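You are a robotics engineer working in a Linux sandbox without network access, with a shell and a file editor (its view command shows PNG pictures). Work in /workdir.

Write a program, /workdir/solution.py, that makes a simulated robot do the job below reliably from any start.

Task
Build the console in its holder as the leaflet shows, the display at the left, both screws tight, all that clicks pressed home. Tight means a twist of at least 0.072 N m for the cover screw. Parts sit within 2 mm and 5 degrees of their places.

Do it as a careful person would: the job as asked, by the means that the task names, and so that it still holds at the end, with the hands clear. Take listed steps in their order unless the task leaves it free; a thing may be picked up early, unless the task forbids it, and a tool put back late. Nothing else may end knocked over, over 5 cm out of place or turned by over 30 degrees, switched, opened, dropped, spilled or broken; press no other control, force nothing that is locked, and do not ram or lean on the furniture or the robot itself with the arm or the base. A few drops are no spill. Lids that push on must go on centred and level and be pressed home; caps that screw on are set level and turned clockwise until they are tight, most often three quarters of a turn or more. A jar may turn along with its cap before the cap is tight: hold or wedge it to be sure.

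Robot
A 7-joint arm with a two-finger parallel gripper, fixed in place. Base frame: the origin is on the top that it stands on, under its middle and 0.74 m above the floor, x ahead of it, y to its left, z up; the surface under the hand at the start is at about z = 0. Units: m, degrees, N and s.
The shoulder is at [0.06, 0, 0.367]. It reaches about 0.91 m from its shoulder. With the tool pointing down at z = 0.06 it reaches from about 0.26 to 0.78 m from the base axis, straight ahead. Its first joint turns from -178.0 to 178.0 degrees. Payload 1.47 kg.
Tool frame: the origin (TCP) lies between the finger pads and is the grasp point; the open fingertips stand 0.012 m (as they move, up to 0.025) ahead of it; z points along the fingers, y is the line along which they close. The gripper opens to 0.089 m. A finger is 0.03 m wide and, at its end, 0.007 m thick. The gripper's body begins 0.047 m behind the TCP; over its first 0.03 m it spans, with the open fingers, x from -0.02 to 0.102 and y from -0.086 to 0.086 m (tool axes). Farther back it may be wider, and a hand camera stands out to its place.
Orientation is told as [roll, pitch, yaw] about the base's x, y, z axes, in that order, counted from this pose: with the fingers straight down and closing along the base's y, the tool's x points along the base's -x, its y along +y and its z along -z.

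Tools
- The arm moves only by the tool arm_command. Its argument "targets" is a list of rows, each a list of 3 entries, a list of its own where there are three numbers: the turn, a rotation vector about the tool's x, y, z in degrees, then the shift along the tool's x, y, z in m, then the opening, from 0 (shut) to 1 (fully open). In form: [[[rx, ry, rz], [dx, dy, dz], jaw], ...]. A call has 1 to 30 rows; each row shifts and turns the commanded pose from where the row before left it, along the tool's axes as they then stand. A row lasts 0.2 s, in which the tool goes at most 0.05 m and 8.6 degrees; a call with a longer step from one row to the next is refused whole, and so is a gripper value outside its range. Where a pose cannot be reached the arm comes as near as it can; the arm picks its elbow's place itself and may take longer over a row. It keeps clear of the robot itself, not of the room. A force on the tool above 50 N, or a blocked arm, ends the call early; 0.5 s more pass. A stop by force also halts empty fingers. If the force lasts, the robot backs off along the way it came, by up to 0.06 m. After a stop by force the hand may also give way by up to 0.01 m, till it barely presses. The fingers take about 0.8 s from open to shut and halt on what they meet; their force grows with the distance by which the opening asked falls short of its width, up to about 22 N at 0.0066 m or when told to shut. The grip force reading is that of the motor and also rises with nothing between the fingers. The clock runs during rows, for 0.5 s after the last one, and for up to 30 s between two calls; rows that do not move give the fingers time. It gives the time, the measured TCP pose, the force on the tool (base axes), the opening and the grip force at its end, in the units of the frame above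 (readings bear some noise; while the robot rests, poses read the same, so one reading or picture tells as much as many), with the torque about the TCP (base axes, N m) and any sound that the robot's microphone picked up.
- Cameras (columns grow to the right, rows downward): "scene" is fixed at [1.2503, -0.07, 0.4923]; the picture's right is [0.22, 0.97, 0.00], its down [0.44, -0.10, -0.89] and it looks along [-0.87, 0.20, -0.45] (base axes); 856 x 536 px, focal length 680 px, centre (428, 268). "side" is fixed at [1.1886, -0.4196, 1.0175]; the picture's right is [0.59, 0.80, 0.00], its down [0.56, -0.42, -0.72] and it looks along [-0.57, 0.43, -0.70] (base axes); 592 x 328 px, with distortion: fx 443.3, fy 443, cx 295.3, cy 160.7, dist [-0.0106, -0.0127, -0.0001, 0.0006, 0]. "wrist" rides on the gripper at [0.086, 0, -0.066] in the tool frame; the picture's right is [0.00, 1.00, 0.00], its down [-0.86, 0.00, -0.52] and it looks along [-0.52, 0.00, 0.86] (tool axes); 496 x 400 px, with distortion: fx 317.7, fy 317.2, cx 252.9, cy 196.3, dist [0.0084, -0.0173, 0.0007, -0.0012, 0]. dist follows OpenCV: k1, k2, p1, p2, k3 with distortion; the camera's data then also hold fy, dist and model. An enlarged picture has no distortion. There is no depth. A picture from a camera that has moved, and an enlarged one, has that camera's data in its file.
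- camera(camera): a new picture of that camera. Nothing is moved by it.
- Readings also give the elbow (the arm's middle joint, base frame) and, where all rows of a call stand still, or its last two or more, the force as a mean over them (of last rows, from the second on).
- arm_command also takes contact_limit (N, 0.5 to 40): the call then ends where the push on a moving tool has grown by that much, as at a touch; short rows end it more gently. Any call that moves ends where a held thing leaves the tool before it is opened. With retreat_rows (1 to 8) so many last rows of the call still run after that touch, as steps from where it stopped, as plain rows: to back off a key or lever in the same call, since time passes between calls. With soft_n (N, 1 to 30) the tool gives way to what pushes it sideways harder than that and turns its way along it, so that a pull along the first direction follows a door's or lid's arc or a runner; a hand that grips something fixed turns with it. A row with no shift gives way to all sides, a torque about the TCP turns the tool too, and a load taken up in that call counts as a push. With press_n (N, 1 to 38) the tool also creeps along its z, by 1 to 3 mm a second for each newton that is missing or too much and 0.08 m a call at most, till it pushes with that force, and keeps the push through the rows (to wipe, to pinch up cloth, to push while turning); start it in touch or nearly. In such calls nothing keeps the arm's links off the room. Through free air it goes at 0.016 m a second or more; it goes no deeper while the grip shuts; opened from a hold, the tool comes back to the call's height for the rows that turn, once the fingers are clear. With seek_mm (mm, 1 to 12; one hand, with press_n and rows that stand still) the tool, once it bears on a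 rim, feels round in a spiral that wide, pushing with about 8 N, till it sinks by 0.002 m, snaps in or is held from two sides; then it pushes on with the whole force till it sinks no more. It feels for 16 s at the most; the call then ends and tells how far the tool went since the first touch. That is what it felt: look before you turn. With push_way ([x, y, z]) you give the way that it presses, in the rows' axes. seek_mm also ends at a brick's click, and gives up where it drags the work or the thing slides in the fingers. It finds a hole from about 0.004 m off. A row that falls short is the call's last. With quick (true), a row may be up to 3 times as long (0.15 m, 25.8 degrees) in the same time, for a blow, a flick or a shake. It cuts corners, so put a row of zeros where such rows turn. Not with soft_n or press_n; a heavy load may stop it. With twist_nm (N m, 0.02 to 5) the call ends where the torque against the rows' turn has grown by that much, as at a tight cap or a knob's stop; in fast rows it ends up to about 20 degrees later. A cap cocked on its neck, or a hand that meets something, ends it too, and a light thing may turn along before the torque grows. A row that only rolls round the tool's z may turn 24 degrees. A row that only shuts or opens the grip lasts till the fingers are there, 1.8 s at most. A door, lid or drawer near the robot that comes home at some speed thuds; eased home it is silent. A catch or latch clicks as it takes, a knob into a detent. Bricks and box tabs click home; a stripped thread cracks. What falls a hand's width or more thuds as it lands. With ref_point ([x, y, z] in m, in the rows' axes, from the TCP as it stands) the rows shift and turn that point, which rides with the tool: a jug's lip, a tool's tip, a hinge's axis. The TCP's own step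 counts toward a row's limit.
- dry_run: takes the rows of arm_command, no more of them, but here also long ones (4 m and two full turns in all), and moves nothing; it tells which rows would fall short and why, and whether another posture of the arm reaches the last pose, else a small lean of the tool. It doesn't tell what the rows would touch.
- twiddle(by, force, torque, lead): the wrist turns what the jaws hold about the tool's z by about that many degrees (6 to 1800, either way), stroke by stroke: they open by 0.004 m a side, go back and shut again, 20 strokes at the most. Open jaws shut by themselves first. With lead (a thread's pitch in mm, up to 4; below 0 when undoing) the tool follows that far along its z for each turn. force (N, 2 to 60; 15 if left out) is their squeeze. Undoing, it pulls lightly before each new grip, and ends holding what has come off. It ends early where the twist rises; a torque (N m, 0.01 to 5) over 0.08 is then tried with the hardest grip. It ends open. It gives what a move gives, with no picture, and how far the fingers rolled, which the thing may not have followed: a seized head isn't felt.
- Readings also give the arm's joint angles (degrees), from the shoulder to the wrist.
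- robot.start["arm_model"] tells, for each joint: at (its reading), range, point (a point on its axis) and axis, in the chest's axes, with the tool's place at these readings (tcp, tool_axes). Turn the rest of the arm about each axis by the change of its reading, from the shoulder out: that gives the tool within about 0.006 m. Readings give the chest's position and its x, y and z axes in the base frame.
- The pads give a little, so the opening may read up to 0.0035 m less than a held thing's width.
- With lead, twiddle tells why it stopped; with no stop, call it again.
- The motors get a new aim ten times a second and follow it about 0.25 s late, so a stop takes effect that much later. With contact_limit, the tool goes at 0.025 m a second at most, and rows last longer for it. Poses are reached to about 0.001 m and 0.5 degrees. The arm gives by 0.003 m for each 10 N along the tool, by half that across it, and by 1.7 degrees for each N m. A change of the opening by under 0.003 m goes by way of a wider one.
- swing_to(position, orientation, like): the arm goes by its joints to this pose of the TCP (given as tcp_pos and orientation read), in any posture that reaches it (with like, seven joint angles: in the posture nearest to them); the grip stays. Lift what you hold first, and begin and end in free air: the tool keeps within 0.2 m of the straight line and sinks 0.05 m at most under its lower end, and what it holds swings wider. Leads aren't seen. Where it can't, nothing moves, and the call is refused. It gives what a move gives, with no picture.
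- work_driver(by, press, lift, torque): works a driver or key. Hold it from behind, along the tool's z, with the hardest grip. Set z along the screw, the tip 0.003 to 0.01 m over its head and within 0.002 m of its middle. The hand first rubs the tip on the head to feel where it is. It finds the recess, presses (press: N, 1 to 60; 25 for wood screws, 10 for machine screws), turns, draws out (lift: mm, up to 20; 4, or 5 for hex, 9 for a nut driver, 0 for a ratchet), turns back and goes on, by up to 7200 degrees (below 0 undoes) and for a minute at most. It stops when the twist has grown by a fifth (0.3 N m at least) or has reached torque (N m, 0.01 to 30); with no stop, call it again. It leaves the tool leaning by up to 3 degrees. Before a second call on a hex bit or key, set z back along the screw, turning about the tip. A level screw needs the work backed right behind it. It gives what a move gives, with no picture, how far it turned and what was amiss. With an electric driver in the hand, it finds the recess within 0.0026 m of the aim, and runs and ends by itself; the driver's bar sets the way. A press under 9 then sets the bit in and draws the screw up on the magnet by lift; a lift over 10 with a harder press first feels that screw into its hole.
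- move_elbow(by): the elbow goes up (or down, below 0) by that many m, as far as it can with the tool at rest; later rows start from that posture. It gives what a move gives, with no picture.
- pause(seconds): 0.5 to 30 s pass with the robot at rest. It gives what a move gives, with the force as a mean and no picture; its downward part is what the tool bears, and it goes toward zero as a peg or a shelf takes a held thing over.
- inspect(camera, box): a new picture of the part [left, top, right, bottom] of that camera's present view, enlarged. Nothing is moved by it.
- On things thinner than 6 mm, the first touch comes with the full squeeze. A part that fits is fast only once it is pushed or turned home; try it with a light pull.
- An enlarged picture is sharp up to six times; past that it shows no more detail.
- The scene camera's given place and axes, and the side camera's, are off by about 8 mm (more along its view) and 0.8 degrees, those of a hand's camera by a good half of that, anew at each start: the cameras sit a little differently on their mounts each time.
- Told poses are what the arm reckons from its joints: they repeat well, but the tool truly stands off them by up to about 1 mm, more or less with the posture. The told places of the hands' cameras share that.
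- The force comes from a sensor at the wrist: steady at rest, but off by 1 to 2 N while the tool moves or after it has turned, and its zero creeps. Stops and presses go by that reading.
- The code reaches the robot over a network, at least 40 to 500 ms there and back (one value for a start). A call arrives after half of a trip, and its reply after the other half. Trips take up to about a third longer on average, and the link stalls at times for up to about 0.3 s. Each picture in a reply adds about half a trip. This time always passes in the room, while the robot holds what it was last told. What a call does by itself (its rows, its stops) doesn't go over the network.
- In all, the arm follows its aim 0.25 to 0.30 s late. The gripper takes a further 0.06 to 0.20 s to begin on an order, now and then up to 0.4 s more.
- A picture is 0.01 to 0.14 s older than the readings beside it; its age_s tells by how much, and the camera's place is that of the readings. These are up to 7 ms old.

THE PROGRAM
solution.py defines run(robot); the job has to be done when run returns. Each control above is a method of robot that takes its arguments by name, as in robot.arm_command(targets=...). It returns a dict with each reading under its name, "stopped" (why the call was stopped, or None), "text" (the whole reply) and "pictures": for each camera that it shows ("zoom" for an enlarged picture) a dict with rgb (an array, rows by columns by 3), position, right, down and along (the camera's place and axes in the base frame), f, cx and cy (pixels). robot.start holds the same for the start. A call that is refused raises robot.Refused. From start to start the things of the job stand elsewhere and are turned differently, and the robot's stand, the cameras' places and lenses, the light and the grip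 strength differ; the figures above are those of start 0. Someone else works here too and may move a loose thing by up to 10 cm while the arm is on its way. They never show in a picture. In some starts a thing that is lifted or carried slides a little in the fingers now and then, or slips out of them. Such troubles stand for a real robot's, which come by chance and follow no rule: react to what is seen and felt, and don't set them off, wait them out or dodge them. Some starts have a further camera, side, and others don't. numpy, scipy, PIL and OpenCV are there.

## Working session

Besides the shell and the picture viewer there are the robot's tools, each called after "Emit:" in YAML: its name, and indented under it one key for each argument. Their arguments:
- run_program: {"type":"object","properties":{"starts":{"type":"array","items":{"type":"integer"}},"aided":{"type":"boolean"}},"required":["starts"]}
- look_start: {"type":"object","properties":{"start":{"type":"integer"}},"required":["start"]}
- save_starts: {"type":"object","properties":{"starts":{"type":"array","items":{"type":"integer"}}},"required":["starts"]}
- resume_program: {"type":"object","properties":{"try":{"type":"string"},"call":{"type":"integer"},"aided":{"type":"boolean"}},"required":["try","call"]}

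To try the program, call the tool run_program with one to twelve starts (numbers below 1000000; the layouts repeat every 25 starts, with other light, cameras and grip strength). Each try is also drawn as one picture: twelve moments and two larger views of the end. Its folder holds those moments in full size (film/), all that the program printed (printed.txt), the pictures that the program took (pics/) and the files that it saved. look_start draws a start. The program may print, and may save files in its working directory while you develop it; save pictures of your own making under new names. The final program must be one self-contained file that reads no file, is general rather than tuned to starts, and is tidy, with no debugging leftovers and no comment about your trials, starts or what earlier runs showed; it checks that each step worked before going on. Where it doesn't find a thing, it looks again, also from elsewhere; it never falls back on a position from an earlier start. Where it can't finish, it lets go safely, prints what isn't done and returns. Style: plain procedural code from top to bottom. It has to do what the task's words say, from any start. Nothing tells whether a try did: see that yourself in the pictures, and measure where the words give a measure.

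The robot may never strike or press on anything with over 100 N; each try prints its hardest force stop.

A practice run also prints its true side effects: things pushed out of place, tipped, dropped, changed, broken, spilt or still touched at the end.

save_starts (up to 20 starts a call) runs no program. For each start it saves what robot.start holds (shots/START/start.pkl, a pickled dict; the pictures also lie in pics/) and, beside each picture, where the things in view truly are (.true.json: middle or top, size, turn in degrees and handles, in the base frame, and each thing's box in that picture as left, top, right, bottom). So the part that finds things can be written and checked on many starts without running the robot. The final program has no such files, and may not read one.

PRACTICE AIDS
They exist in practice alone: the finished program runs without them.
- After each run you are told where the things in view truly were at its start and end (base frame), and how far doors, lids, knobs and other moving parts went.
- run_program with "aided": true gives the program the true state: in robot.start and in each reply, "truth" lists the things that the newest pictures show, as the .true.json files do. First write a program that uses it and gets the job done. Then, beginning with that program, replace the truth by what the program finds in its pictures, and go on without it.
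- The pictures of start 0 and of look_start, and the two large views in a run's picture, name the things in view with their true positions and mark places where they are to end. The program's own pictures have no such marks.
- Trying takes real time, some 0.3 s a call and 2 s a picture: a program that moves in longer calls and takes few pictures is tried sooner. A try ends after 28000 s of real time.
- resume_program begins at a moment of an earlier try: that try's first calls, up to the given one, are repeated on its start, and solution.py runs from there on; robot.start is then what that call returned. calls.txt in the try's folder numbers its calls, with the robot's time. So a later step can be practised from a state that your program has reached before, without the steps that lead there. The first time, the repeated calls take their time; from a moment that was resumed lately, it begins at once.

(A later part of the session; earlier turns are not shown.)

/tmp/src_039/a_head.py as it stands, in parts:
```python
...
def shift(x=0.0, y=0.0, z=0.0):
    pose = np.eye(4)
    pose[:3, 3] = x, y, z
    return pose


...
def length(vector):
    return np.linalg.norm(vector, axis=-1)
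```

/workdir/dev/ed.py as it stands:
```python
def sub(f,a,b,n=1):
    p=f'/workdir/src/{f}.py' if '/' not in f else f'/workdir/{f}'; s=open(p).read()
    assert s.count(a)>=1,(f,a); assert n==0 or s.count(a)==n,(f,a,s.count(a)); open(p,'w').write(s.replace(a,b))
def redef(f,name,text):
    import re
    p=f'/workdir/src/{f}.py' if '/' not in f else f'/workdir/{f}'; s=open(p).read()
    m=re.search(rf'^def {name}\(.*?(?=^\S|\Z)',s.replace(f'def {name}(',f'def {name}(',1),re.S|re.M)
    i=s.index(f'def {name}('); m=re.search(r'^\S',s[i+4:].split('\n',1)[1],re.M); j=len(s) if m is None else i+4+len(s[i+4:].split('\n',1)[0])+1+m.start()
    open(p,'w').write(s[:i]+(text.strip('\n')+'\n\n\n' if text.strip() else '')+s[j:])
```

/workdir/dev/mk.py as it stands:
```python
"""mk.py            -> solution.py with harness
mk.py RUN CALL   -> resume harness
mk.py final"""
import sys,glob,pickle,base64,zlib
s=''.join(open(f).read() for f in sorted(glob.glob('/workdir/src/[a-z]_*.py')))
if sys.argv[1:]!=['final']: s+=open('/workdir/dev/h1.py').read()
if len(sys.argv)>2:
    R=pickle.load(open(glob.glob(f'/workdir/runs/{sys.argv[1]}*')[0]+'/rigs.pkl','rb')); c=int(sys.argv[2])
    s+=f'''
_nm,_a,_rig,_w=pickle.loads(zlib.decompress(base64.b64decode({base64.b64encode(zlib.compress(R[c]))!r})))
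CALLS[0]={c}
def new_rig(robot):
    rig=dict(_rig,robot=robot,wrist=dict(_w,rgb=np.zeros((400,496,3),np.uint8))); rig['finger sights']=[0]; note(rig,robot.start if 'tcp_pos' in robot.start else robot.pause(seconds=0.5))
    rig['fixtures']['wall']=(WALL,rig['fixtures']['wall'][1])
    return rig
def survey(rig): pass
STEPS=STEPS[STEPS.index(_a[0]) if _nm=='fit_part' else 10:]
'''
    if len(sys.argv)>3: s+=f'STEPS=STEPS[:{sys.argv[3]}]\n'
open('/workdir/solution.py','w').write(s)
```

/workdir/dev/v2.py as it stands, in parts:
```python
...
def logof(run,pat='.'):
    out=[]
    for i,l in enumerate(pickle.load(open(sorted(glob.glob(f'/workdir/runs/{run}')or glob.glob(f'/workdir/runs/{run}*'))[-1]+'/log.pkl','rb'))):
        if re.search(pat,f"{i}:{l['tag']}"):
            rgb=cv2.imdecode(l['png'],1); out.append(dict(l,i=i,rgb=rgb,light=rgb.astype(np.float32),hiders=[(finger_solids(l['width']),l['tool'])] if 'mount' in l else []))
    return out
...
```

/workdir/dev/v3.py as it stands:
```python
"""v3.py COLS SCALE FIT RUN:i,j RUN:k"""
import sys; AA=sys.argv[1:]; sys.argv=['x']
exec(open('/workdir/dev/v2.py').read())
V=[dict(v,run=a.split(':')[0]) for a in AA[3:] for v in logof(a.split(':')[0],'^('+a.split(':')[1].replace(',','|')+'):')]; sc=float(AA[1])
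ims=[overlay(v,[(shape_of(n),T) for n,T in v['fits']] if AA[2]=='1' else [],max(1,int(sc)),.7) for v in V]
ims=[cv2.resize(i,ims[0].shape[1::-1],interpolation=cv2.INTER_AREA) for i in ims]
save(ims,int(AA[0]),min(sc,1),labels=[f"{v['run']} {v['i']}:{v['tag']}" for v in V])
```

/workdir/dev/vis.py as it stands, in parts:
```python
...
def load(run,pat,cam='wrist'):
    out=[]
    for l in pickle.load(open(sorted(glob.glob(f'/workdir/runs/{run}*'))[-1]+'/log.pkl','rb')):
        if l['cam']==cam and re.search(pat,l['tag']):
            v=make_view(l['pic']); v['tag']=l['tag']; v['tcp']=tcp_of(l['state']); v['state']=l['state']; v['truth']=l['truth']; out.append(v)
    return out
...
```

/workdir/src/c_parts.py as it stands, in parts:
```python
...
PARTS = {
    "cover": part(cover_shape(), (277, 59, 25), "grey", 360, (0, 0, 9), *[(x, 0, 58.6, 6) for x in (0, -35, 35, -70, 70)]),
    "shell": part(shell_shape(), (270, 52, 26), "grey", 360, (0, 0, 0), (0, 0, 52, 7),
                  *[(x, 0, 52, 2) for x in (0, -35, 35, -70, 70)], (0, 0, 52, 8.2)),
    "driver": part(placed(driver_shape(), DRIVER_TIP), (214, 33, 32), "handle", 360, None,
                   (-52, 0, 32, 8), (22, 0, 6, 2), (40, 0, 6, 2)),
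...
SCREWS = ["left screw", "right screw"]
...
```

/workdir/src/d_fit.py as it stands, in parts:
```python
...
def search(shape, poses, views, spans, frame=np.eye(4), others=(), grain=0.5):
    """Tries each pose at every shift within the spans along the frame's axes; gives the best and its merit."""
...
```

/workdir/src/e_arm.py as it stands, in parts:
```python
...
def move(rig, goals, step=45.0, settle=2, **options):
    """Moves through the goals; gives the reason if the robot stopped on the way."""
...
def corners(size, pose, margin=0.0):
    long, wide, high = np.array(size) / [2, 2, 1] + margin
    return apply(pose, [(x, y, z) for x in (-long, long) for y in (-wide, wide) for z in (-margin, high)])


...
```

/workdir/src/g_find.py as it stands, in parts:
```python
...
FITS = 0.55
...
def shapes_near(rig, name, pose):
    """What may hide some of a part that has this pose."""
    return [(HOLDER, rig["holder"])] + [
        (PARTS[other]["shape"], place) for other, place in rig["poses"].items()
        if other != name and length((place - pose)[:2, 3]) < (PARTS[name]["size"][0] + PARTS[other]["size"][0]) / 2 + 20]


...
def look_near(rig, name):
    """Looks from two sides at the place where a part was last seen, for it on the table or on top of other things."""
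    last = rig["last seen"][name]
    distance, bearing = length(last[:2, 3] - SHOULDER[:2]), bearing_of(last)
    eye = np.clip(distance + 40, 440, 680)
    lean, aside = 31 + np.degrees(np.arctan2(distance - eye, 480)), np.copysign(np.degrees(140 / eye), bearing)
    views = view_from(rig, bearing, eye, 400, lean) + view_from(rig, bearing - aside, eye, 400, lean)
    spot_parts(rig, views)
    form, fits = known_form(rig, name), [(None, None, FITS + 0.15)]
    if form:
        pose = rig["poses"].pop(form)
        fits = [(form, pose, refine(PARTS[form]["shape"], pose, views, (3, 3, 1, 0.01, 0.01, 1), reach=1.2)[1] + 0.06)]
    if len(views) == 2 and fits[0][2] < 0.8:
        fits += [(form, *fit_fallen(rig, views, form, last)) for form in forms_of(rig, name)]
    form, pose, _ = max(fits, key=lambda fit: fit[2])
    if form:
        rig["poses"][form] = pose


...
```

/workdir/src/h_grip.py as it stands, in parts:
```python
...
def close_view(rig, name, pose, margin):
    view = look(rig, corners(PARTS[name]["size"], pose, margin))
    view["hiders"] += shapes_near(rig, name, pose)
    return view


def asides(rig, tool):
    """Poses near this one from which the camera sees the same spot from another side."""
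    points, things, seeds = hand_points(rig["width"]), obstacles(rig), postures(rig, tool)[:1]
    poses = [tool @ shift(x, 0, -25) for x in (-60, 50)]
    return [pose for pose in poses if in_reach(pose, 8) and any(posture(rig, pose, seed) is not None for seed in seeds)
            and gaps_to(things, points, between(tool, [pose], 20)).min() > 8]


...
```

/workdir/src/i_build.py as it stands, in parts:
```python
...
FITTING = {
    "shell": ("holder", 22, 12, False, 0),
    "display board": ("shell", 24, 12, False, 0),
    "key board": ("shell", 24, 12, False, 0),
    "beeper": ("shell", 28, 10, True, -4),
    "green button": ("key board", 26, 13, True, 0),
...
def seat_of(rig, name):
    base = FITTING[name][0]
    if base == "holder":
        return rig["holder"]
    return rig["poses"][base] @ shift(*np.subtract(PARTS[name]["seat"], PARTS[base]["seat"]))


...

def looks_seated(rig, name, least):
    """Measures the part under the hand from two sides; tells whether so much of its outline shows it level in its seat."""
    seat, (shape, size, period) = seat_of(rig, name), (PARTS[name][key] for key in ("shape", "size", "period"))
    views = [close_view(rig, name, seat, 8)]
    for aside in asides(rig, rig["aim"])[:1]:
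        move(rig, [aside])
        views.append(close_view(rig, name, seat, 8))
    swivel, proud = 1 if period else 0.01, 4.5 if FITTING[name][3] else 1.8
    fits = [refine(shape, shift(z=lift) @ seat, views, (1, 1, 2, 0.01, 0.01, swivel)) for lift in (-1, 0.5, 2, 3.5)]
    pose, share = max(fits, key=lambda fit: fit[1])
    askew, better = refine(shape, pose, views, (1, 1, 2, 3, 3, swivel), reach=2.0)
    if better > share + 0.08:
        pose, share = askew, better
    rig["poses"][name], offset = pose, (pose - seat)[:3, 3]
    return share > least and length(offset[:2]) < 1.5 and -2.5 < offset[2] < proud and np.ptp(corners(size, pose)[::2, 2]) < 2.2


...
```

```bash
cd /workdir && cat > /tmp/e3.py <<'EOF'
exec(open('/workdir/dev/ed.py').read())
redef('i_build','looks_seated','''def sits_level(rig, name, views, least):
    """Measures a part in these views; tells whether so much of its outline shows it level in its seat."""
    seat, (shape, size, period) = seat_of(rig, name), (PARTS[name][key] for key in ("shape", "size", "period"))
    swivel, proud, top = 1 if period else 0.01, 4.5 if FITTING[name][3] or name in SCREWS else 1.8, shift(z=size[2])
    fits = [refine(shape, shift(z=lift) @ seat, views, (1, 1, 2, 0.01, 0.01, swivel)) for lift in np.arange(-1.4, 4, 0.7)]
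    pose, share = max(fits, key=lambda fit: fit[1])
    askew, better = refine(shape, pose, views, (1, 1, 2, 3, 3, swivel), pose @ top, 2.0)
    if better > share + 0.08:
        pose, share = askew, better
    rig["poses"][name], offset = pose, ((pose - seat) @ top)[:3, 3]
    return share > least and length(offset[:2]) < 1.6 and -2.5 < offset[2] < proud and np.ptp(corners(size, pose)[::2, 2]) < 2.2


def looks_seated(rig, name, least):
    """Looks at the part under the hand from two sides; tells whether it is in its seat."""
    views = [close_view(rig, name, seat_of(rig, name), 8)]
    for aside in asides(rig, rig["aim"])[:1]:
        move(rig, [aside])
        views.append(close_view(rig, name, seat_of(rig, name), 8))
    return sits_level(rig, name, views, least)
''')
sub('g_find','''    if form:
        pose = rig["poses"].pop(form)
        fits = [(form, pose, refine(PARTS[form]["shape"], pose, views, (3, 3, 1, 0.01, 0.01, 1), reach=1.2)[1] + 0.06)]
''','''    if form:
        pose = rig["poses"].pop(form)
        share = refine(PARTS[form]["shape"], pose, views, (3, 3, 1, 0.01, 0.01, 1), reach=1.2)[1]
        fits = [(form, pose, share + 0.06)] if share > FITS - 0.03 else fits
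''')
EOF
python /tmp/e3.py; cat > dev/d6.py <<'EOF'
import sys; AA=sys.argv[1:]; sys.argv=['x']
exec(open('/workdir/dev/v2.py').read())
np.set_printoptions(precision=1,suppress=True)
import collections
R=collections.defaultdict(list)
_r=refine; S=[]
def refine(*a,**k):
    r=_r(*a,**k); S.append(r[1]); return r
for d in sorted(sum([glob.glob(f'/workdir/runs/{a}*') for a in AA],[])):
    run=d.split('/')[-1]; rigs={c:pickle.loads(s) for c,s in pickle.load(open(d+'/rigs.pkl','rb')).items() if c>=0}; cs=sorted(rigs)
    V=logof(run,'looks_sea')
    for a,b in zip(V,V[1:]):
        ca,cb=int(a['tag'].split(':')[1]),int(b['tag'].split(':')[1])
        if cb-ca!=2: continue
        c0=max(c for c in cs if c<ca); name=rigs[c0][1][0]; rig=rigs[min([c for c in cs if c>=cb] or [c0])][2]
        rig=dict(rig,poses=dict(rig['poses'])); seat=seat_of(rig,name)
        for v in(a,b): v['hiders']=v['hiders'][:1]+shapes_near(rig,name,seat)
        S.clear(); ok=sits_level(rig,name,[a,b],0.45); size=PARTS[name]['size']; p=rig['poses'][name]
        R[name.split()[-1] if 'screw' in name else name].append(f"{run[-3:]}{'' if ok else ' NO'} {max(S[:-1]):.2f}/{S[-1]:.2f} {((p-seat)@shift(z=size[2]))[:3,3]} {np.ptp(corners(size,p)[::2,2]):.1f}")
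for n in R: print(n,' | '.join(R[n]))
EOF
export OMP_NUM_THREADS=1 OPENBLAS_NUM_THREADS=1; time python dev/d6.py 041
```

```text
shell 101 0.97/0.97 [-0.3 -0.9 -0. ] 0.1 | 102 0.92/0.92 [-0.7 -0.8 -0. ] 0.0 | 103 0.96/0.96 [-0.2  0.3 -0.4] 0.0 | 110 0.95/0.95 [-1.   0.4 -0.2] 0.1 | 114 0.94/0.94 [-0.6 -0.7 -0.2] 0.1 | 115 0.92/0.92 [ 0.   0.  -0.2] 0.1 | 118 0.94/0.94 [-0.9 -0.2 -0.4] 0.1 | 124 0.92/0.92 [-0.1 -0.1 -0.3] 0.0
display board 101 0.89/0.89 [-0.4  0.  -0.1] 0.0 | 102 0.70/0.89 [ 1.4  0.6 -0.3] 0.6 | 102 0.89/0.92 [-0.   1.   0.4] 0.2 | 102 0.92/0.94 [-0.1 -0.1  0. ] 0.2 | 103 0.86/0.91 [-0.2  0.5 -0.1] 0.0 | 110 0.83/0.92 [-0.9  0.5 -0.7] 0.6 | 114 0.85/0.90 [ 0.3 -0.1 -0.4] 0.0 | 115 0.77/0.77 [-0.2  0.2  0.1] 0.0 | 118 0.84/0.83 [ 0.4 -0.1 -0.1] 0.0 | 124 0.70/0.73 [ 0.4 -0.3  0.6] 0.0
key board 101 0.94/0.93 [-0.1 -0.  -0.1] 0.0 | 102 0.92/0.93 [ 0.  -0.3 -0.3] 0.2 | 103 0.55/0.92 [-0.3 -1.2  0.2] 0.2 | 110 0.90/0.93 [-0.1 -0.1 -0.1] 0.0 | 114 0.85/0.86 [-0.3 -0.2  0.3] 0.0 | 115 0.87/0.86 [-0.7  0.   0.4] 0.0 | 118 0.90/0.91 [-0.4  0.1 -0.2] 0.0 | 124 0.87/0.88 [-0.4 -0.   0.2] 0.0
cover 101 0.97/0.98 [ 0.3  0.7 -0.7] 0.1 | 102 0.96/0.95 [ 0.4 -0.1 -0.5] 0.5 | 103 0.94/0.93 [-0.9 -0.  -0.3] 0.0 | 110 0.95/0.94 [ 0.  -0.3 -0.4] 0.1 | 114 0.92/0.92 [-1.   0.  -0.6] 0.1 | 115 0.91/0.92 [-0.5  0.3 -0.4] 0.1 | 118 0.94/0.94 [-0.9 -0.8 -0.4] 0.1 | 124 0.91/0.91 [-0.4  0.2 -0.8] 0.1
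screw 101 0.96/0.88 [-0.6 -0.1  0.2] 0.0 | 101 0.80/0.58 [-0.2 -0.3 -0.2] 0.0 | 102 0.59/0.79 [-0.9  0.8  0. ] 0.9 | 102 0.62/0.69 [-0.2  0.2  0. ] 0.0 | 103 0.59/0.82 [ 0.2  0.8 -0.2] 0.5 | 103 0.94/0.90 [0.1 0.6 0.3] 0.0 | 110 0.89/0.83 [-0.6 -0.3  0.3] 0.0 | 110 0.97/0.91 [-0.   0.   0.6] 0.0 | 114 0.88/0.84 [1.4 0.  1.3] 0.0 | 114 0.94/0.91 [1.  0.3 0.6] 0.0 | 115 0.71/0.61 [ 0.1 -0.2  1.3] 0.0 | 115 0.71/0.62 [-0.1 -0.2  0.4] 0.0 | 118 0.88/0.81 [0.6 0.1 0.4] 0.0 | 118 0.92/0.82 [-0.5  0.5  0.4] 0.0 | 124 0.76/0.71 [-0.   0.4  0.3] 0.0 | 124 0.91/0.86 [-0.6  0.1  1. ] 0.0
window 101 NO 0.29/0.26 [ 0.  -0.6 -0.8] 0.1
real	0m27.615s
user	0m27.210s
sys	0m0.418s
```

```bash
cd /workdir && awk '/fit_part  display board/{f=1} /fit_part  key board/{f=0} f' runs/041_start102/trace.txt | grep -v "travel\|panorama" | cut -c1-170 | head -70; awk '/fit_part  window/{f=1} /fit_part  knob/{f=0} f' runs/041_start101/trace.txt | grep -v "travel  \|panorama\|refine" | cut -c1-170 | head -50
```

```text
  82  107.9 fit_part  display board
  82  107.9   fetch  display board ((<-0.0 0.0 33.7 y180.0 t0.0> 24 0.987) (<0.0 -0.0 33.7 y-0.0 t0.0> 24 0.0244))
  82  107.9     take  display board <351.7 54.1 0.0 y-173.3 t0.0> <-0.0 0.0 33.7 y180.0 t0.0> 24
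  83  110.6       approach  display board <351.7 54.1 0.0 y-173.3 t0.0> <-0.0 0.0 33.7 y180.0 t0.0>
  86  113.8         close_fit display board <351.7 54.1 0.0 y-173.3 t0.0> ()[16] -> (<350.6 54.2 -2.4 y-173.3 t0.0> 1)
  88  116.3         close_fit display board <350.6 54.2 -2.4 y-173.3 t0.0> ( )[16, 17] -> (<350.7 53.9 -2.4 y-173.5 t0.0> 0.862)
  88  116.3       approach -> <350.7 53.9 -2.4 y-173.5 t0.0>
  92  122.5       refine display board [18] 0.93 [0.02, -0.26, 0.0, 0.04, -0.18, 0.01]
  92  122.5     take -> True F[-0.2  0.1 -0. ] w23.9
  92  122.5   fetch -> None
  92  122.5   put_in  display board
  95  129.7     offer  display board (0 0)
  96  129.7       check_grip  
  96  129.7         refine display board [19] 0.90 [-0.05, -0.16, 0.18, 0.0, -0.11, -0.19]
  96  129.7       check_grip -> None [ -0.2  -0.2  35.4  -0.1 179.7  -0.1]
  96  129.7       refine shell [19] 0.76 [0.04, 0.2, 0.0, 0.0, 0.0, 0.08]
  96  129.7       refine shell [19] 0.91 [0.13, 0.21, -0.0, 0.0, 0.0, 0.08]
  97  131.5       push  <351.9 249.5 43.3 y-179.9 t0.2> 12 -> (48.4 False) F[ 0.1 -0.3  0.4] w23.9
 127  169.6     offer -> (0.125 False)
 127  169.6     release  <352.0 249.2 13.0 y0.1 t0.1> 5 -> None F[-0.2 -0.3 -0.1] w28.9
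 129  172.9     looks_seated  display board 0.45
 132  175.0       refine display board [20, 21] 0.41 [0.26, 0.25, 0.23, -0.0, 0.0, 0.11]
 132  175.0       refine display board [20, 21] 0.52 [0.76, -0.28, 0.05, -0.0, 0.0, -0.09]
 132  175.0       refine display board [20, 21] 0.50 [0.63, -0.27, -1.1, -0.0, 0.0, 0.1]
 132  175.0       refine display board [20, 21] 0.58 [-0.17, 0.06, -0.38, -0.0, 0.0, 0.07]
 132  175.0       refine display board [20, 21] 0.76 [-1.84, 0.85, 5.1, -0.45, 1.67, -0.1]
 132  175.0     looks_seated -> False
 132  175.0   put_in -> False
 132  175.0   fell_into_seat  display board
 135  183.2     looks_seated  display board 0.65
 138  185.3       refine display board [22, 23] 0.47 [-0.04, -0.15, 0.23, -0.0, -0.0, 0.1]
 138  185.3       refine display board [22, 23] 0.55 [-0.28, -0.1, -0.27, -0.0, 0.0, 0.05]
 138  185.3       refine display board [22, 23] 0.49 [0.38, 0.04, 0.54, 0.0, -0.0, 0.02]
 138  185.3       refine display board [22, 23] 0.39 [0.59, 0.07, 1.17, -0.0, -0.0, 0.41]
 138  185.3       refine display board [22, 23] 0.67 [1.02, -0.58, 2.88, -2.58, -1.06, 0.1]
 138  185.3     looks_seated -> False
 138  185.3   fell_into_seat -> False
 138  185.3   fetch  display board ((<-0.0 0.0 33.7 y180.0 t0.0> 24 0.991) (<0.0 -0.0 33.7 y-0.0 t0.0> 24 0.0241))
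 138  185.3     look_near  display board
 163  198.2       unknown: ['display board']
 163  198.2       fit_fallen  ( ) display board <352.7 248.5 16.0 y0.2 t2.9> -> (<352.5 251.2 14.6 y0.1 t1.2> 0.82)
 163  198.2     look_near -> (display board <352.5 251.2 14.6 y0.1 t1.2>)
 163  198.2     take  display board <352.5 251.2 14.6 y0.1 t1.2> <0.0 -0.0 33.7 y-0.0 t0.0> 24
 164  221.3       approach  display board <352.5 251.2 14.6 y0.1 t1.2> <0.0 -0.0 33.7 y-0.0 t0.0>
 167  224.5         close_fit display board <352.5 251.2 14.6 y0.1 t1.2> ()[26] -> (<352.0 251.3 13.1 y0.1 t0.9> 0.952)
 169  227.0         close_fit display board <352.0 251.3 13.1 y0.1 t0.9> ( )[26, 27] -> (<351.8 251.4 13.1 y0.2 t0.2> 0.929)
 169  227.0       approach -> <351.8 251.4 13.1 y0.2 t0.2>
 173  233.1       refine display board [28] 0.83 [-0.13, -0.25, 0.0, -0.04, 0.18, -0.31]
 173  233.1     take -> True F[ 0.1 -1.6  0.1] w23.9
 173  233.1   fetch -> None
 173  233.1   put_in  display board
 176  237.4     offer  display board (0 0)
 177  237.4       check_grip  
 177  237.4         refine display board [29] 0.88 [-0.06, -0.09, -0.22, -0.14, 0.13, 0.16]
 177  237.4       check_grip -> None [ -0.5  -0.1  35.4 179.9  -0.    0.3]
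 177  237.4       refine shell [29] 0.62 [-0.21, -0.03, 0.0, 0.0, -0.0, -0.01]
 177  237.4       refine shell [29] 0.95 [0.1, 0.13, 0.0, -0.0, -0.0, 0.01]
 178  239.3       push  <352.1 250.1 43.2 y0.1 t0.3> 12 -> (47.9 False) F[0.2 0.4 0.3] w23.9
 184  248.2     offer -> (-0.33 False)
 184  248.2     release  <351.8 250.2 12.5 y0.1 t0.1> 5 -> None F[-0.1  0.1 -0.1] w28.9
 186  251.4     looks_seated  display board 0.45
 189  253.4       refine display board [30, 31] 0.92 [-0.07, -0.09, 1.01, 0.0, 0.0, -0.01]
 189  253.4       refine display board [30, 31] 0.92 [-0.07, -0.09, -0.49, 0.0, 0.0, -0.01]
 189  253.4       refine display board [30, 31] 0.91 [-0.07, -0.08, -1.95, 0.0, 0.0, -0.01]
 189  253.4       refine display board [30, 31] 0.76 [-0.41, -0.01, -2.85, -0.01, 0.0, 0.09]
 189  253.4       refine display board [30, 31] 0.94 [-0.08, 0.01, -0.14, 0.15, 0.3, 0.0]
 189  253.4     looks_seated -> True
 189  253.4   put_in -> True
 189  253.4 fit_part -> None
 718 1095.0 fit_part  window
 718 1095.0   fetch  window ((<-0.0 0.0 29.4 y180.0 t0.0> 34 1.27) (<0.0 -0.0 29.4 y-0.0 t0.0> 34 0.0082))
 718 1095.0     relocate  window ((<-0.0 0.0 29.4 y180.0 t0.0> 34 1.27) (<0.0 -0.0 29.4 y-0.0 t0.0> 34 0.0082))
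 718 1095.0       plan_move  window  -> ((<237.6 57.8 0.0 y85.0 t0.0> <6.2 -0.0 31.8 y-0.0 t15.0> 34) <507.0 145.2 0.0 y85.0 t0.0>)
 718 1095.0       take  window <237.6 57.8 0.0 y85.0 t0.0> <6.2 -0.0 31.8 y-0.0 t15.0> 34
 720 1097.8         approach  window <237.6 57.8 0.0 y85.0 t0.0> <6.2 -0.0 31.8 y-0.0 t15.0>
 724 1103.1           close_fit window <237.6 57.8 0.0 y85.0 t0.0> ()[146] -> (<236.1 57.9 -1.1 y85.0 t0.0> 0.912)
 726 1105.3           close_fit window <236.1 57.9 -1.1 y85.0 t0.0> ( )[146, 147] -> (<236.2 57.4 -1.5 y84.9 t0.0> 0.749)
 726 1105.3         approach -> <236.2 57.4 -1.5 y84.9 t0.0>
 730 1111.0       take -> True F[-0.1  0.2  0.1] w34.0
 730 1111.0       set_down  <507.0 145.2 0.0 y85.0 t0.0>
 734 1116.6         check_grip  
 734 1116.6         check_grip -> None [  2.4  -0.1  33.5 178.4   0.  -23.5]
 734 1116.6         lower  <507.7 151.5 33.0 y85.0 t15.0> -> None F[-0.8 -0.2  2.5] w34.0
 743 1128.0         release  <507.0 145.2 0.0 y85.0 t0.0> -> None F[-0.5  0.2 -0.3] w42.8
 745 1131.3       set_down -> True
 745 1131.3     relocate -> None
 745 1131.3     take  window <507.0 145.2 0.0 y85.0 t0.0> <0.0 -0.0 29.4 y-0.0 t0.0> 34
 747 1133.4       approach  window <507.0 145.2 0.0 y85.0 t0.0> <0.0 -0.0 29.4 y-0.0 t0.0>
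 750 1136.0         close_fit window <507.0 145.2 0.0 y85.0 t0.0> ()[150] -> (<507.1 145.8 0.1 y84.8 t0.0> 0.998)
 752 1138.3         close_fit window <507.1 145.8 0.1 y84.8 t0.0> ( )[150, 151] -> (<507.4 145.8 -1.5 y84.7 t0.0> 0.844)
 752 1138.3       approach -> <507.4 145.8 -1.5 y84.7 t0.0>
 756 1143.7     take -> True F[-0.3 -0.  -0.1] w34.0
 756 1143.7   fetch -> None
 756 1143.7   put_in  window
 759 1149.0       !STOP arm_command stopped in row 1: the held thing left the tool; the commanded pose is now the measured one
 759 1149.0     travel -> False
 759 1149.0     !travel failed -756 [61.2, 14.7, 0.2, 143.7, -0.1, 21.4, -28.1] <251.5 351.5 100.5 y89.7 t0.2>
 759 1149.0   put_in -> False
 759 1149.0   fell_into_seat  window
 762 1153.8     looks_seated  window 0.65
 765 1155.7     looks_seated -> False
 765 1155.7   fell_into_seat -> False
 765 1155.7   fetch  window ((<-0.0 0.0 29.4 y180.0 t0.0> 34 1.27) (<0.0 -0.0 29.4 y-0.0 t0.0> 34 0.0082))
 765 1155.7     look_near  window
 790 1167.1       spotted window <372.3 302.7 0.0 y88.4 t0.0>
 790 1167.1       unknown: []
 790 1167.1       fit_fallen  ( ) window <250.7 352.2 34.5 y89.8 t0.1> -> (<371.4 303.3 -0.8 y88.4 t6.4> 0)
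 790 1167.1     look_near -> (window <372.3 302.7 0.0 y88.4 t0.0>)
 790 1167.1     take  window <372.3 302.7 0.0 y88.4 t0.0> <0.0 -0.0 29.4 y-0.0 t0.0> 34
 791 1180.1       approach  window <372.3 302.7 0.0 y88.4 t0.0> <0.0 -0.0 29.4 y-0.0 t0.0>
 794 1183.2         close_fit window <372.3 302.7 0.0 y88.4 t0.0> ()[157] -> (<371.9 302.7 0.0 y88.6 t0.0> 0.998)
 796 1185.3         close_fit window <371.9 302.7 0.0 y88.6 t0.0> ( )[157, 158] -> (<372.1 302.5 -1.7 y88.5 t0.0> 0.79)
 796 1185.3       approach -> <372.1 302.5 -1.7 y88.5 t0.0>
 800 1191.0     take -> True F[ 0.  -0.1  0.3] w34.0
 800 1191.0   fetch -> None
 800 1191.0   put_in  window
 803 1195.2     offer  window (0 0)
 804 1195.2       check_grip  
 804 1195.2       check_grip -> None [ -0.4  -0.2  30.8 179.9   0.   -0.2]
```

```bash
cd /workdir && sed -n 96,130p runs/041_start102/calls.txt | cut -c1-260; grep -n "^def push" -A32 src/e_arm.py; python dev/v3.py 3 1 1 041_start102:19,20,21,22,23,30
```

```text
96 130.0 s inspect
97 131.5 s arm_command
98 134.2 s arm_command
99 135.4 s arm_command
100 136.6 s arm_command
101 137.8 s arm_command
102 139.0 s arm_command
103 140.2 s arm_command
104 141.5 s arm_command
105 142.7 s arm_command
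106 143.9 s arm_command
107 145.2 s arm_command
108 146.4 s arm_command
109 147.6 s arm_command
110 148.8 s arm_command
111 150.0 s arm_command
112 151.2 s arm_command
113 152.5 s arm_command
114 153.7 s arm_command
115 154.9 s arm_command
116 156.1 s arm_command
117 157.3 s arm_command
118 158.6 s arm_command
119 159.8 s arm_command
120 161.1 s arm_command
121 162.3 s arm_command
122 163.6 s arm_command
123 164.8 s arm_command
124 166.0 s arm_command
125 167.2 s arm_command
126 168.4 s arm_command
127 169.6 s arm_command
128 171.0 s arm_command
129 172.9 s arm_command
130 173.2 s inspect
137:def push(rig, goal, wanted):
138-    """Goes down toward the goal till the tool meets something, and pushes on till it bears the wanted force.
139-
140-    The arm yields outward as well as upward, so each step leans against that. The load is taken off
141-    again at the end. Gives the height that was reached, and whether something snapped in.
142-    """
143-    tare, spot, snapped, asked = force(rig), goal.copy(), False, 0.0
144-    for _ in range(24):
145-        if asked == 0:
146-            touch(rig, shift(z=goal[2, 3] - spot[2, 3]) @ spot)
147-        load, spot[2, 3] = force(rig) - tare, rig["tool"][2, 3]
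148-        snapped = snapped or heard(rig, "snap")
149-        if load[2] > wanted - 1 or spot[2, 3] < goal[2, 3] + 0.6 or length(spot[:2, 3] - goal[:2, 3]) > 2.5:
150-            break
151-        spot[:2, 3] += 0.25 * load[:2]
152-        asked = min(asked, load[2] + 2) + min(4, wanted - load[2])
153-        if move(rig, [bearing_down(rig, spot, asked)], settle=1):
154-            break
155-        snapped = snapped or heard(rig, "snap")
156-        asked *= force(rig)[2] - tare[2] > 0.8
157-    spot[2, 3] = rig["tool"][2, 3]
158-    move(rig, [spot], step=4.0, settle=1)
159-    return spot[2, 3], snapped
160-
161-
162-def corners(size, pose, margin=0.0):
163-    long, wide, high = np.array(size) / [2, 2, 1] + margin
164-    return apply(pose, [(x, y, z) for x in (-long, long) for y in (-wide, wide) for z in (-margin, high)])
165-
166-
167-def look(rig, points=None):
168-    """A view from the hand camera, enlarged round the points if some are given."""
169-    camera = dict(rig["wrist"], pose=rig["tool"] @ rig["mount"])
```

View /workdir/view/m1.jpg

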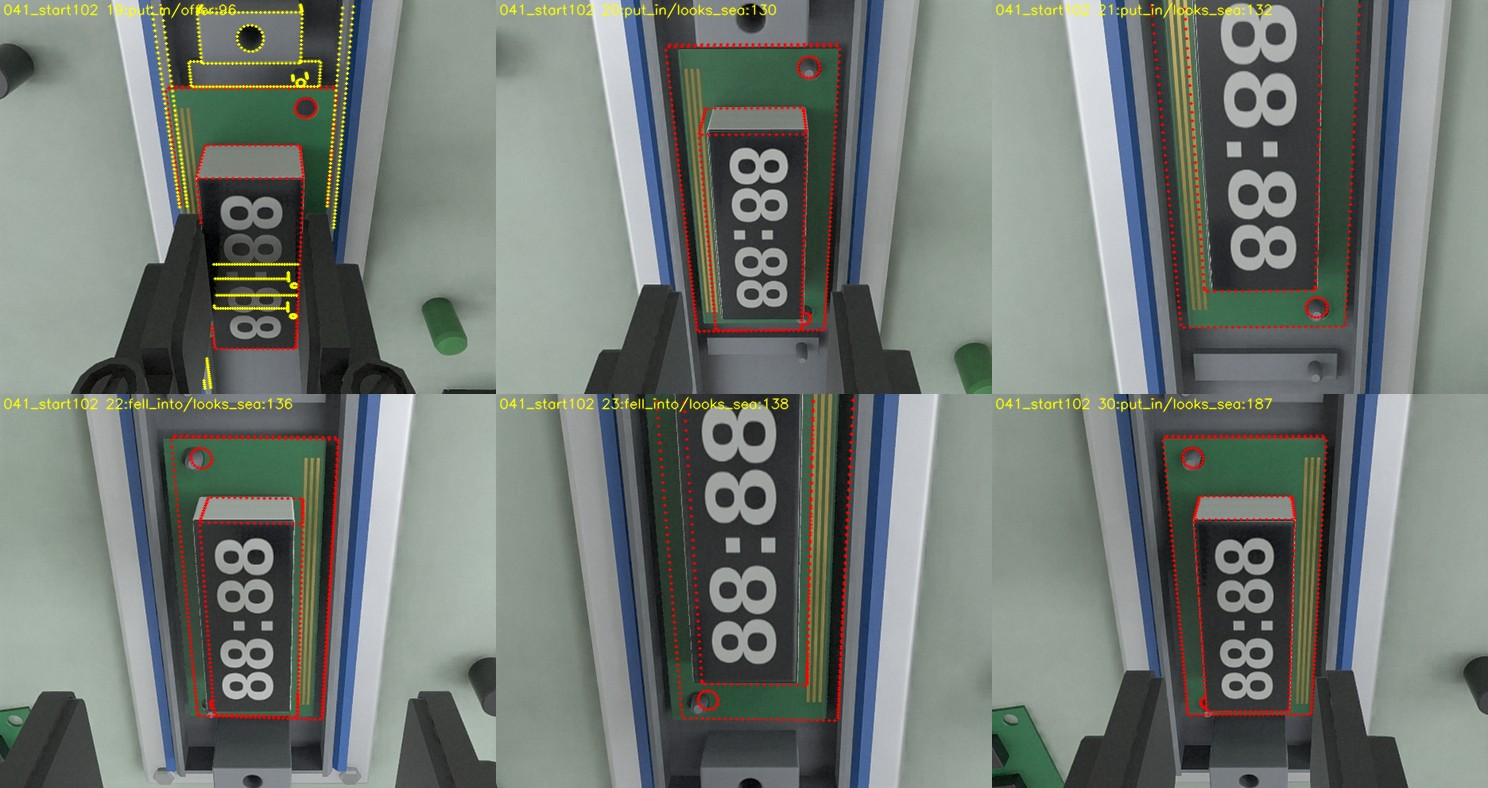

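```bash
cd /workdir && grep -n "^def search" -A18 src/d_fit.py; cat > /tmp/e4.py <<'EOF'
exec(open('/workdir/dev/ed.py').read())
redef('i_build','sits_level','''def sits_level(rig, name, views, least):
    """Measures a part in these views; tells whether so much of its outline shows it level in its seat."""
    seat, (shape, size, period) = seat_of(rig, name), (PARTS[name][key] for key in ("shape", "size", "period"))
    swivel, top = 1 if period else 0.01, shift(z=size[2])
    play, proud = (2.6, 4.5) if FITTING[name][3] or name in SCREWS else (2.0, 1.8)
    guesses = [search(shape, [shift(z=lift) @ seat], views, (2.5, 2.5, 0.7), seat, grain=0.3)[0] for lift in (-0.7, 0.7, 2, 3.5)]
    pose, share = max((refine(shape, guess, views, (1, 1, 2, 0.01, 0.01, swivel)) for guess in guesses + [seat]),
                      key=lambda fit: fit[1])
    askew, better = refine(shape, pose, views, (1, 1, 2, 3, 3, swivel), pose @ top, 2.0)
    if better > share + 0.08:
        pose, share = askew, better
    rig["poses"][name], offset = pose, ((pose - seat) @ top)[:3, 3]
    return share > least and length(offset[:2]) < play and -2.5 < offset[2] < proud and np.ptp(corners(size, pose)[::2, 2]) < 2.2
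''')
sub('e_arm','asked = min(asked, load[2] + 2) + min(4, wanted - load[2])','asked = min(asked, 1.5 * load[2] + 2) + min(4, wanted - load[2])')
EOF
python /tmp/e4.py; export OMP_NUM_THREADS=1 OPENBLAS_NUM_THREADS=1; time python dev/d6.py 041 040 | cut -c1-1200
```

```text
200:def search(shape, poses, views, spans, frame=np.eye(4), others=(), grain=0.5):
201-    """Tries each pose at every shift within the spans along the frame's axes; gives the best and its merit."""
202-    best, outlined = (poses[0], 0.0), None
203-    for pose in poses:
204-        if outlined is None or np.abs(pose - outlined)[:3, :3].max() > 0.15:
205-            outlined, seen = pose, outlines(shape, pose, views, others, 200)
206-        if seen:
207-            scale = scale_at(seen[0][0], apply(pose, seen[0][1].mean(0)))
208-            shrink = int(np.clip(round(grain * scale), 1, 12))
209-            grid = np.meshgrid(*[np.arange(-count, count + 1) for count in np.int32(np.array(spans) * scale / shrink)])
210-            shifts = np.stack(grid, -1).reshape(-1, 3) @ frame[:3, :3].T * shrink / scale
211-            merit = sum(edge_merits(view, pose, points, ways, shifts, shrink) for view, points, ways in seen)
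212-            merit /= sum(len(points) + 10 for _, points, _ in seen)
213-            if merit.max() > best[1]:
214-                best = shift(*shifts[merit.argmax()]) @ pose, float(merit.max())
215-    return best
216-
217-
shell t11 0.94/0.96 [-0.7  0.5 -0.1] 0.1 | t13 0.93/0.93 [-0.3 -0.  -0.3] 0.1 | rt2 0.96/0.96 [-0.   0.1 -0.1] 0.1 | rt3 0.94/0.94 [-0.5 -0.1 -0.1] 0.0 | rt6 0.96/0.96 [-0.3 -0.1 -0.4] 0.0 | rt9 0.98/0.98 [-0.5 -0.1 -0.5] 0.1 | 101 0.97/0.97 [-0.3 -0.9 -0. ] 0.1 | 102 0.92/0.92 [-0.7 -0.8 -0.1] 0.0 | 103 0.96/0.96 [-0.2  0.3 -0.4] 0.0 | 110 0.95/0.95 [-1.   0.4 -0.2] 0.1 | 114 0.94/0.94 [-0.6 -0.7 -0.2] 0.1 | 115 0.92/0.92 [ 0.   0.  -0.2] 0.1 | 118 0.94/0.94 [-0.9 -0.2 -0.4] 0.1 | 124 0.92/0.92 [-0.1 -0.1 -0.4] 0.0
display board t11 0.92/0.91 [ 0.1 -0.6 -0.8] 0.0 | t13 0.88/0.88 [ 0.3  0.5 -0.6] 0.0 | rt2 0.82/0.89 [ 0.  -0.1 -0.1] 0.0 | rt3 0.90/0.91 [-1.2  1.1 -0.3] 0.0 | rt6 0.86/0.87 [-0.2 -0.6 -0.1] 0.0 | rt9 0.95/0.95 [ 0.2 -0.2  0.1] 0.0 | 101 0.89/0.89 [-0.4  0.  -0.1] 0.0 | 102 0.87/0.87 [ 1.4  0.8 -0.2] 0.2 | 102 0.92/0.92 [-0.1  1.   0.1] 0.2 | 102 0.93/0.94 [-0.1 -0.1  0. ] 0.2 | 103 0.88/0.90 [-0.1  0.5 -0.2] 0.0 | 110 0.87/0.91 [-0.8  0.5 -0.4] 0.0 | 114 0.85/0.90 [ 0.3 -0.1 -0.4] 0.0 | 115 0.78/0.77 [-0.1  0.2  0.3] 0.0 | 118 0.84/0.83 [ 0.4 -0.1 -0.1] 0.0 | 124 0.69/0.73 [ 0.4 -0.3  0.6] 0.0
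key board t11 0.81/0.82 [-0.4  0.5  0.4] 0.1 | t13 0.93/0.94 [-0.1  0.2 -0.3] 0.0 | rt2 0.94/0.94 [ 0.2  0.1 -0.1] 0.0 | rt3 0.94/0.93 [-1.2  0.7 -0.2] 0.0 | rt6 0.85/0.85 [-0.5 -0.5  0.2] 0.0 | rt9 0.94/0.94 [0.1 0.1 0.1] 0.0 | 101 0.94/0.93 [-0.1 -0.  -0.1] 0.0 | 102 0.92/0.93 [ 0.  -0.3 -0.3] 0.2 | 103 0.92/0.92 [-0.3 -1.1  0.3] 0.0 | 110 0.90/0.93 [-0.1 -0.1 -0.1] 0.0 | 114 0.86/0.86 [-0.4 -0.2  0.3] 0.0 | 115 0.87/0.86 [-0.8  0.   0.3] 0.0 | 118 0.89/0.91 [-0.4  0.1 -0.2] 0.0 | 124 0.86/0.88 [-0.4 -0.1  0.3] 0.0
cover t11 0.93/0.94 [ 0.   0.2 -0.5] 0.2 | rt2 0.96/0.96 [ 0.2 -0.3 -0.7] 0.1 | rt3 0.97/0.97 [ 0.2 -0.1 -0.9] 0.0 | rt6 0.93/0.93 [ 0.3 -0.2 -0.7] 0.1 | rt9 0.97/0.98 [ 0.2 -0.5 -0.5] 0.1 | 101 0.97/0.98 [ 0.3  0.7 -0.7] 0.1 | 102 0.96/0.95 [ 0.4 -0.1 -0.5] 0.5 | 103 0.94/0.93 [-0.9 -0.  -0.3] 0.0 | 110 0.95/0.94 [ 0.  -0.3 -0.4] 0.1 | 114 0.92/0.92 [-1.   0.  -0.6] 0.1 | 115 0.91/0.92 [-0.5  0.3 -0.4] 0.1 | 118 0.94/0.94 [-0.9 -0.8 -0.4] 0.1 | 124 0.91/0.91 [-0.4  0.2 -0.8] 0.1
screw t11 0.97/0.89 [-0.4 -0.4  0.3] 0.0 | t11 0.99/0.96 [-0.  -0.5  0.2] 0.0 | rt2 0.93/0.85 [-0.7  0.1 -0.4] 0.0 | rt2 0.79/0.64 [-0.2  0.7  0.9] 0.0 | rt2 0.96/0.94 [-0.1  0.   1. ] 0.0 | rt6 0.94/0.78 [0.3 0.1 1.1] 0.0 | 101 0.96/0.89 [-0.6 -0.1  0.2] 0.0 | 101 0.80/0.58 [-0.2 -0.3 -0.2] 0.0 | 102 0.97/0.87 [-0.9  0.8  0.1] 0.0 | 102 0.96/0.85 [-0.8  0.7  0.4] 0.0 | 103 0.97/0.84 [ 0.2  0.8 -0.2] 0.0 | 103 0.93/0.90 [0.1 0.7 0.3] 0.0 | 110 0.89/0.84 [-0.6 -0.3  0.3] 0.0 | 110 0.97/0.91 [-0.   0.   0.6] 0.0 | 114 0.89/0.83 [1.4 0.  1.3] 0.0 | 114 0.94/0.91 [1.  0.3 0.6] 0.0 | 115 0.69/0.59 [-0.3 -0.2  0.5] 0.0 | 115 0.70/0.62 [-0.2 -0.2  0.4] 0.0 | 118 0.88/0.81 [0.6 0.1 0.4] 0.0 | 118 0.91/0.83 [-0.5  0.5  0.4] 0.0 | 124 0.76/0.71 [-0.   0.4  0.3] 0.0 | 124 0.91/0.86 [-0.6  0.1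  1. ] 0.0
window 101 NO 0.55/0.47 [-2.6 -1.5 -3.1] 0.1
real	0m37.004s
user	0m36.268s
sys	0m0.746s
```

```bash
cd /workdir && for s in 110 114 115 124 101 103 118; do echo -n "$s: "; grep -E "stroke ->|tighten  " runs/041_start$s/trace.txt | awk '{ if ($3=="tighten") printf "| "; else printf "%.3f ", $5 } END {print ""}'; done; python dev/mk.py; cat >> solution.py <<'EOF'
for n in ('shell','display board','key board','cover'): FITTING[n]=(*FITTING[n][:2],32,*FITTING[n][3:])
STEPS[:]=["shell", "display board", "key board", "cover"]
EOF
```

```text
110: | 0.010 0.010 0.000 0.010 0.000 0.020 0.000 0.010 0.140 | 0.010 0.000 0.000 0.000 0.010 0.010 0.010 0.010 0.120 
114: | 0.010 -0.010 0.000 0.000 0.000 0.000 0.000 -0.010 0.180 | 0.000 0.010 0.010 0.010 0.020 0.000 0.000 -0.020 0.150 
115: | 0.010 0.000 0.010 0.010 0.010 0.010 0.010 -0.010 0.110 | 0.010 0.010 0.010 0.010 0.010 0.010 0.000 0.030 0.180 
124: | 0.000 0.000 0.000 0.000 -0.010 0.000 0.020 0.000 0.220 | -0.010 0.010 0.000 0.010 0.020 0.000 0.010 0.150 
101: | 0.020 0.010 0.000 0.010 0.010 -0.010 0.000 0.000 0.130 | 0.030 -0.020 0.020 0.010 0.000 -0.010 0.000 0.000 -0.010 0.150 
103: | 0.010 0.000 0.000 0.020 -0.010 0.010 0.000 0.000 0.130 | 0.010 0.030 -0.010 0.010 0.010 0.000 0.000 0.140 
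118: | 0.010 0.010 0.010 0.010 0.010 0.000 -0.010 -0.010 0.120 | 0.000 0.010 0.000 0.000 0.000 0.010 0.010 0.020 0.130 
```

Emit:
run_program:
  starts: [6,11]

```text
start 6: the program ran to its end; ended at 216 s after 187 calls; force stops 0; side effects: none; picture: runs/042_start6/film.png
truly, at the start (base frame, m): console shell middle [0.496, 0.113, 0.013], turned -49.0 degrees; display board middle [0.374, 0.086, 0.008], turned -148.0 degrees; key board middle [0.316, -0.144, 0.017], turned 52.0 degrees; console cover middle [0.664, -0.171, 0.013], turned -46.0 degrees; green button middle [0.52, -0.01, 0.011], turned 104.0 degrees; yellow button middle [0.625, -0.366, 0.011], turned 89.0 degrees; red button middle [0.641, -0.008, 0.011], turned 169.0 degrees; cover screw middle [0.591, -0.393, 0.009], turned -158.0 degrees; cover screw middle [0.465, -0.388, 0.009], turned -86.0 degrees; beeper middle [0.333, 0.194, 0.008], turned 140.0 degrees; display window middle [0.199, 0.029, 0.005], turned 5.0 degrees; speed knob middle [0.606, -0.271, 0.008], turned -59.0 degrees; safety tag middle [0.382, -0.184, 0.012], turned -33.0 degrees
truly, at the end (base frame, m): console shell middle [0.473, -0.121, 0.021], turned -45.0 degrees; display board middle [0.425, -0.072, 0.023], turned -45.0 degrees; key board middle [0.499, -0.146, 0.032], turned -45.0 degrees; console cover middle [0.473, -0.121, 0.03], turned -45.0 degrees; green button middle [0.52, -0.01, 0.011], turned 104.0 degrees; yellow button middle [0.625, -0.366, 0.011], turned 89.0 degrees; red button middle [0.641, -0.008, 0.011], turned 169.0 degrees; cover screw middle [0.591, -0.393, 0.009], turned -158.0 degrees; cover screw middle [0.465, -0.388, 0.009], turned -86.0 degrees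; beeper middle [0.333, 0.194, 0.008], turned 140.0 degrees; display window middle [0.199, 0.029, 0.005], turned 5.0 degrees; speed knob middle [0.606, -0.271, 0.008], turned -59.0 degrees; safety tag middle [0.382, -0.184, 0.012], turned -33.0 degrees; cross screwdriver middle [0.741, -0.107, 0.015], turned 136.0 degrees; console leaflet middle [0.813, 0.047, 0.133], turned -49.0 degrees
The console is built.
calls 187 time 216 cpu 27 odd 0

start 11: the program ran to its end; ended at 364 s after 246 calls; force stops 0; side effects: none; picture: runs/042_start11/film.png
truly, at the start (base frame, m): console shell middle [0.714, -0.249, 0.013], turned -178.0 degrees; display board middle [0.743, -0.06, 0.008], turned -86.0 degrees; key board middle [0.793, 0.106, 0.017], turned 168.0 degrees; console cover middle [0.277, -0.153, 0.013], turned 179.0 degrees; green button middle [0.512, -0.264, 0.011], turned -158.0 degrees; yellow button middle [0.537, 0.026, 0.011], turned 166.0 degrees; red button middle [0.305, 0.029, 0.011], turned 102.0 degrees; cover screw middle [0.288, 0.107, 0.009], turned -169.0 degrees; cover screw middle [0.232, -0.062, 0.009], turned 161.0 degrees; beeper middle [0.459, 0.056, 0.008], turned -20.0 degrees; display window middle [0.825, -0.082, 0.005], turned 126.0 degrees; speed knob middle [0.535, -0.179, 0.008], turned 128.0 degrees; safety tag middle [0.484, -0.147, 0.012], turned -116.0 degrees
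truly, at the end (base frame, m): console shell middle [0.479, -0.05, 0.021], turned 180.0 degrees; display board middle [0.547, -0.049, 0.023], turned -180.0 degrees; key board middle [0.443, -0.05, 0.032], turned -180.0 degrees; console cover middle [0.479, -0.05, 0.03], turned 180.0 degrees; green button middle [0.512, -0.264, 0.011], turned -158.0 degrees; yellow button middle [0.537, 0.026, 0.011], turned 166.0 degrees; red button middle [0.305, 0.029, 0.011], turned 102.0 degrees; cover screw middle [0.288, 0.107, 0.009], turned -169.0 degrees; cover screw middle [0.232, -0.062, 0.009], turned 161.0 degrees; beeper middle [0.459, 0.056, 0.008], turned -20.0 degrees; display window middle [0.825, -0.082, 0.005], turned 126.0 degrees; speed knob middle [0.535, -0.179, 0.008], turned 128.0 degrees; safety tag middle [0.484, -0.147, 0.012], turned -116.0 degrees; cross screwdriver middle [0.246, -0.242, 0.015], turned -6.0 degrees; console leaflet middle [0.48, -0.404, 0.133], turned 180.0 degrees
The console is built.
calls 246 time 364 cpu 36 odd 2
```

```bash
cd /workdir && for s in 6 11; do grep -E "heard|push|offer ->|!" runs/042_start$s/trace.txt | cut -c1-170; echo; done; grep -E "heard|fit_part  " runs/041_start110/trace.txt | cut -c1-120; ls view | head -50
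```

```text
  69   72.8       push  <473.1 -120.3 32.9 y-45.1 t0.3> 32 -> (36.6 False) F[ 2.6 -1.1 -0.3] w52.0
  80   86.7     offer -> (-1.28 False)
 108  118.5       push  <424.7 -72.8 42.1 y134.9 t0.7> 32 -> (42.4 False) F[ 0.9 -0.5  0.6] w24.0
 120  133.7     offer -> (-4.73 False)
 140  158.0       push  <495.5 -142.9 38.3 y-45.0 t0.1> 32 -> (41.5 False) F[0.5 0.3 0.3] w12.0
 152  173.4     offer -> (-1.76 False)
 172  197.3       push  <473.4 -120.7 40.2 y-45.0 t0.2> 32 -> (40.5 False) F[0.6 0.2 0.5] w58.8
 182  211.2     offer -> (-4.75 False)

  71  105.9       push  <480.3 -50.0 32.9 y-0.1 t0.3> 32 -> (37.2 False) F[ 2.2  0.1 -0.1] w51.9
  83  124.5     offer -> (-0.737 False)
 104  157.8       push  <548.0 -50.2 43.5 y-0.1 t0.3> 32 -> (48.0 False) F[-0.1 -0.5  0.6] w24.0
 115  175.3     offer -> (-0.465 False)
 158  240.2       !STOP swing_to the held thing left the tool; the commanded pose is now the measured one
 158  240.2     !travel failed -156 [17.4, 24.2, 0.1, 128.0, -0.2, 27.6, 19.7] <511.4 142.7 99.8 y-2.0 t0.2>
 198  288.8       push  <448.0 -49.9 38.6 y0.1 t0.3> 32 -> (42.3 False) F[ 0.9  0.  -0.4] w12.0
 210  307.6     offer -> (-1.26 False)
 230  339.2       push  <479.9 -49.8 43.9 y-0.1 t0.4> 32 -> (44.1 False) F[ 3.5  0.2 -1.1] w58.8
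 241  357.6     offer -> (-4.77 False)

  51   34.7 fit_part  shell
 101  114.0 fit_part  display board
 126  146.7 fit_part  key board
 151  174.9 fit_part  beeper
 172  200.9         heard: snap
 178  207.6 fit_part  green button
 228  272.6         heard: snap
 232  277.8 fit_part  yellow button
 277  330.9         heard: snap
 281  335.8 fit_part  red button
 297  353.5         heard: snap
 304  361.4 fit_part  cover
 329  394.0 fit_part  left screw
 354  426.5 fit_part  right screw
 726  995.8 fit_part  window
 776 1058.3         heard: snap
 782 1065.4 fit_part  knob
 798 1085.0         heard: snap
 805 1092.9 fit_part  safety tag
 821 1114.4         heard: snap
m1.jpg
m2.jpg
m3.jpg
```

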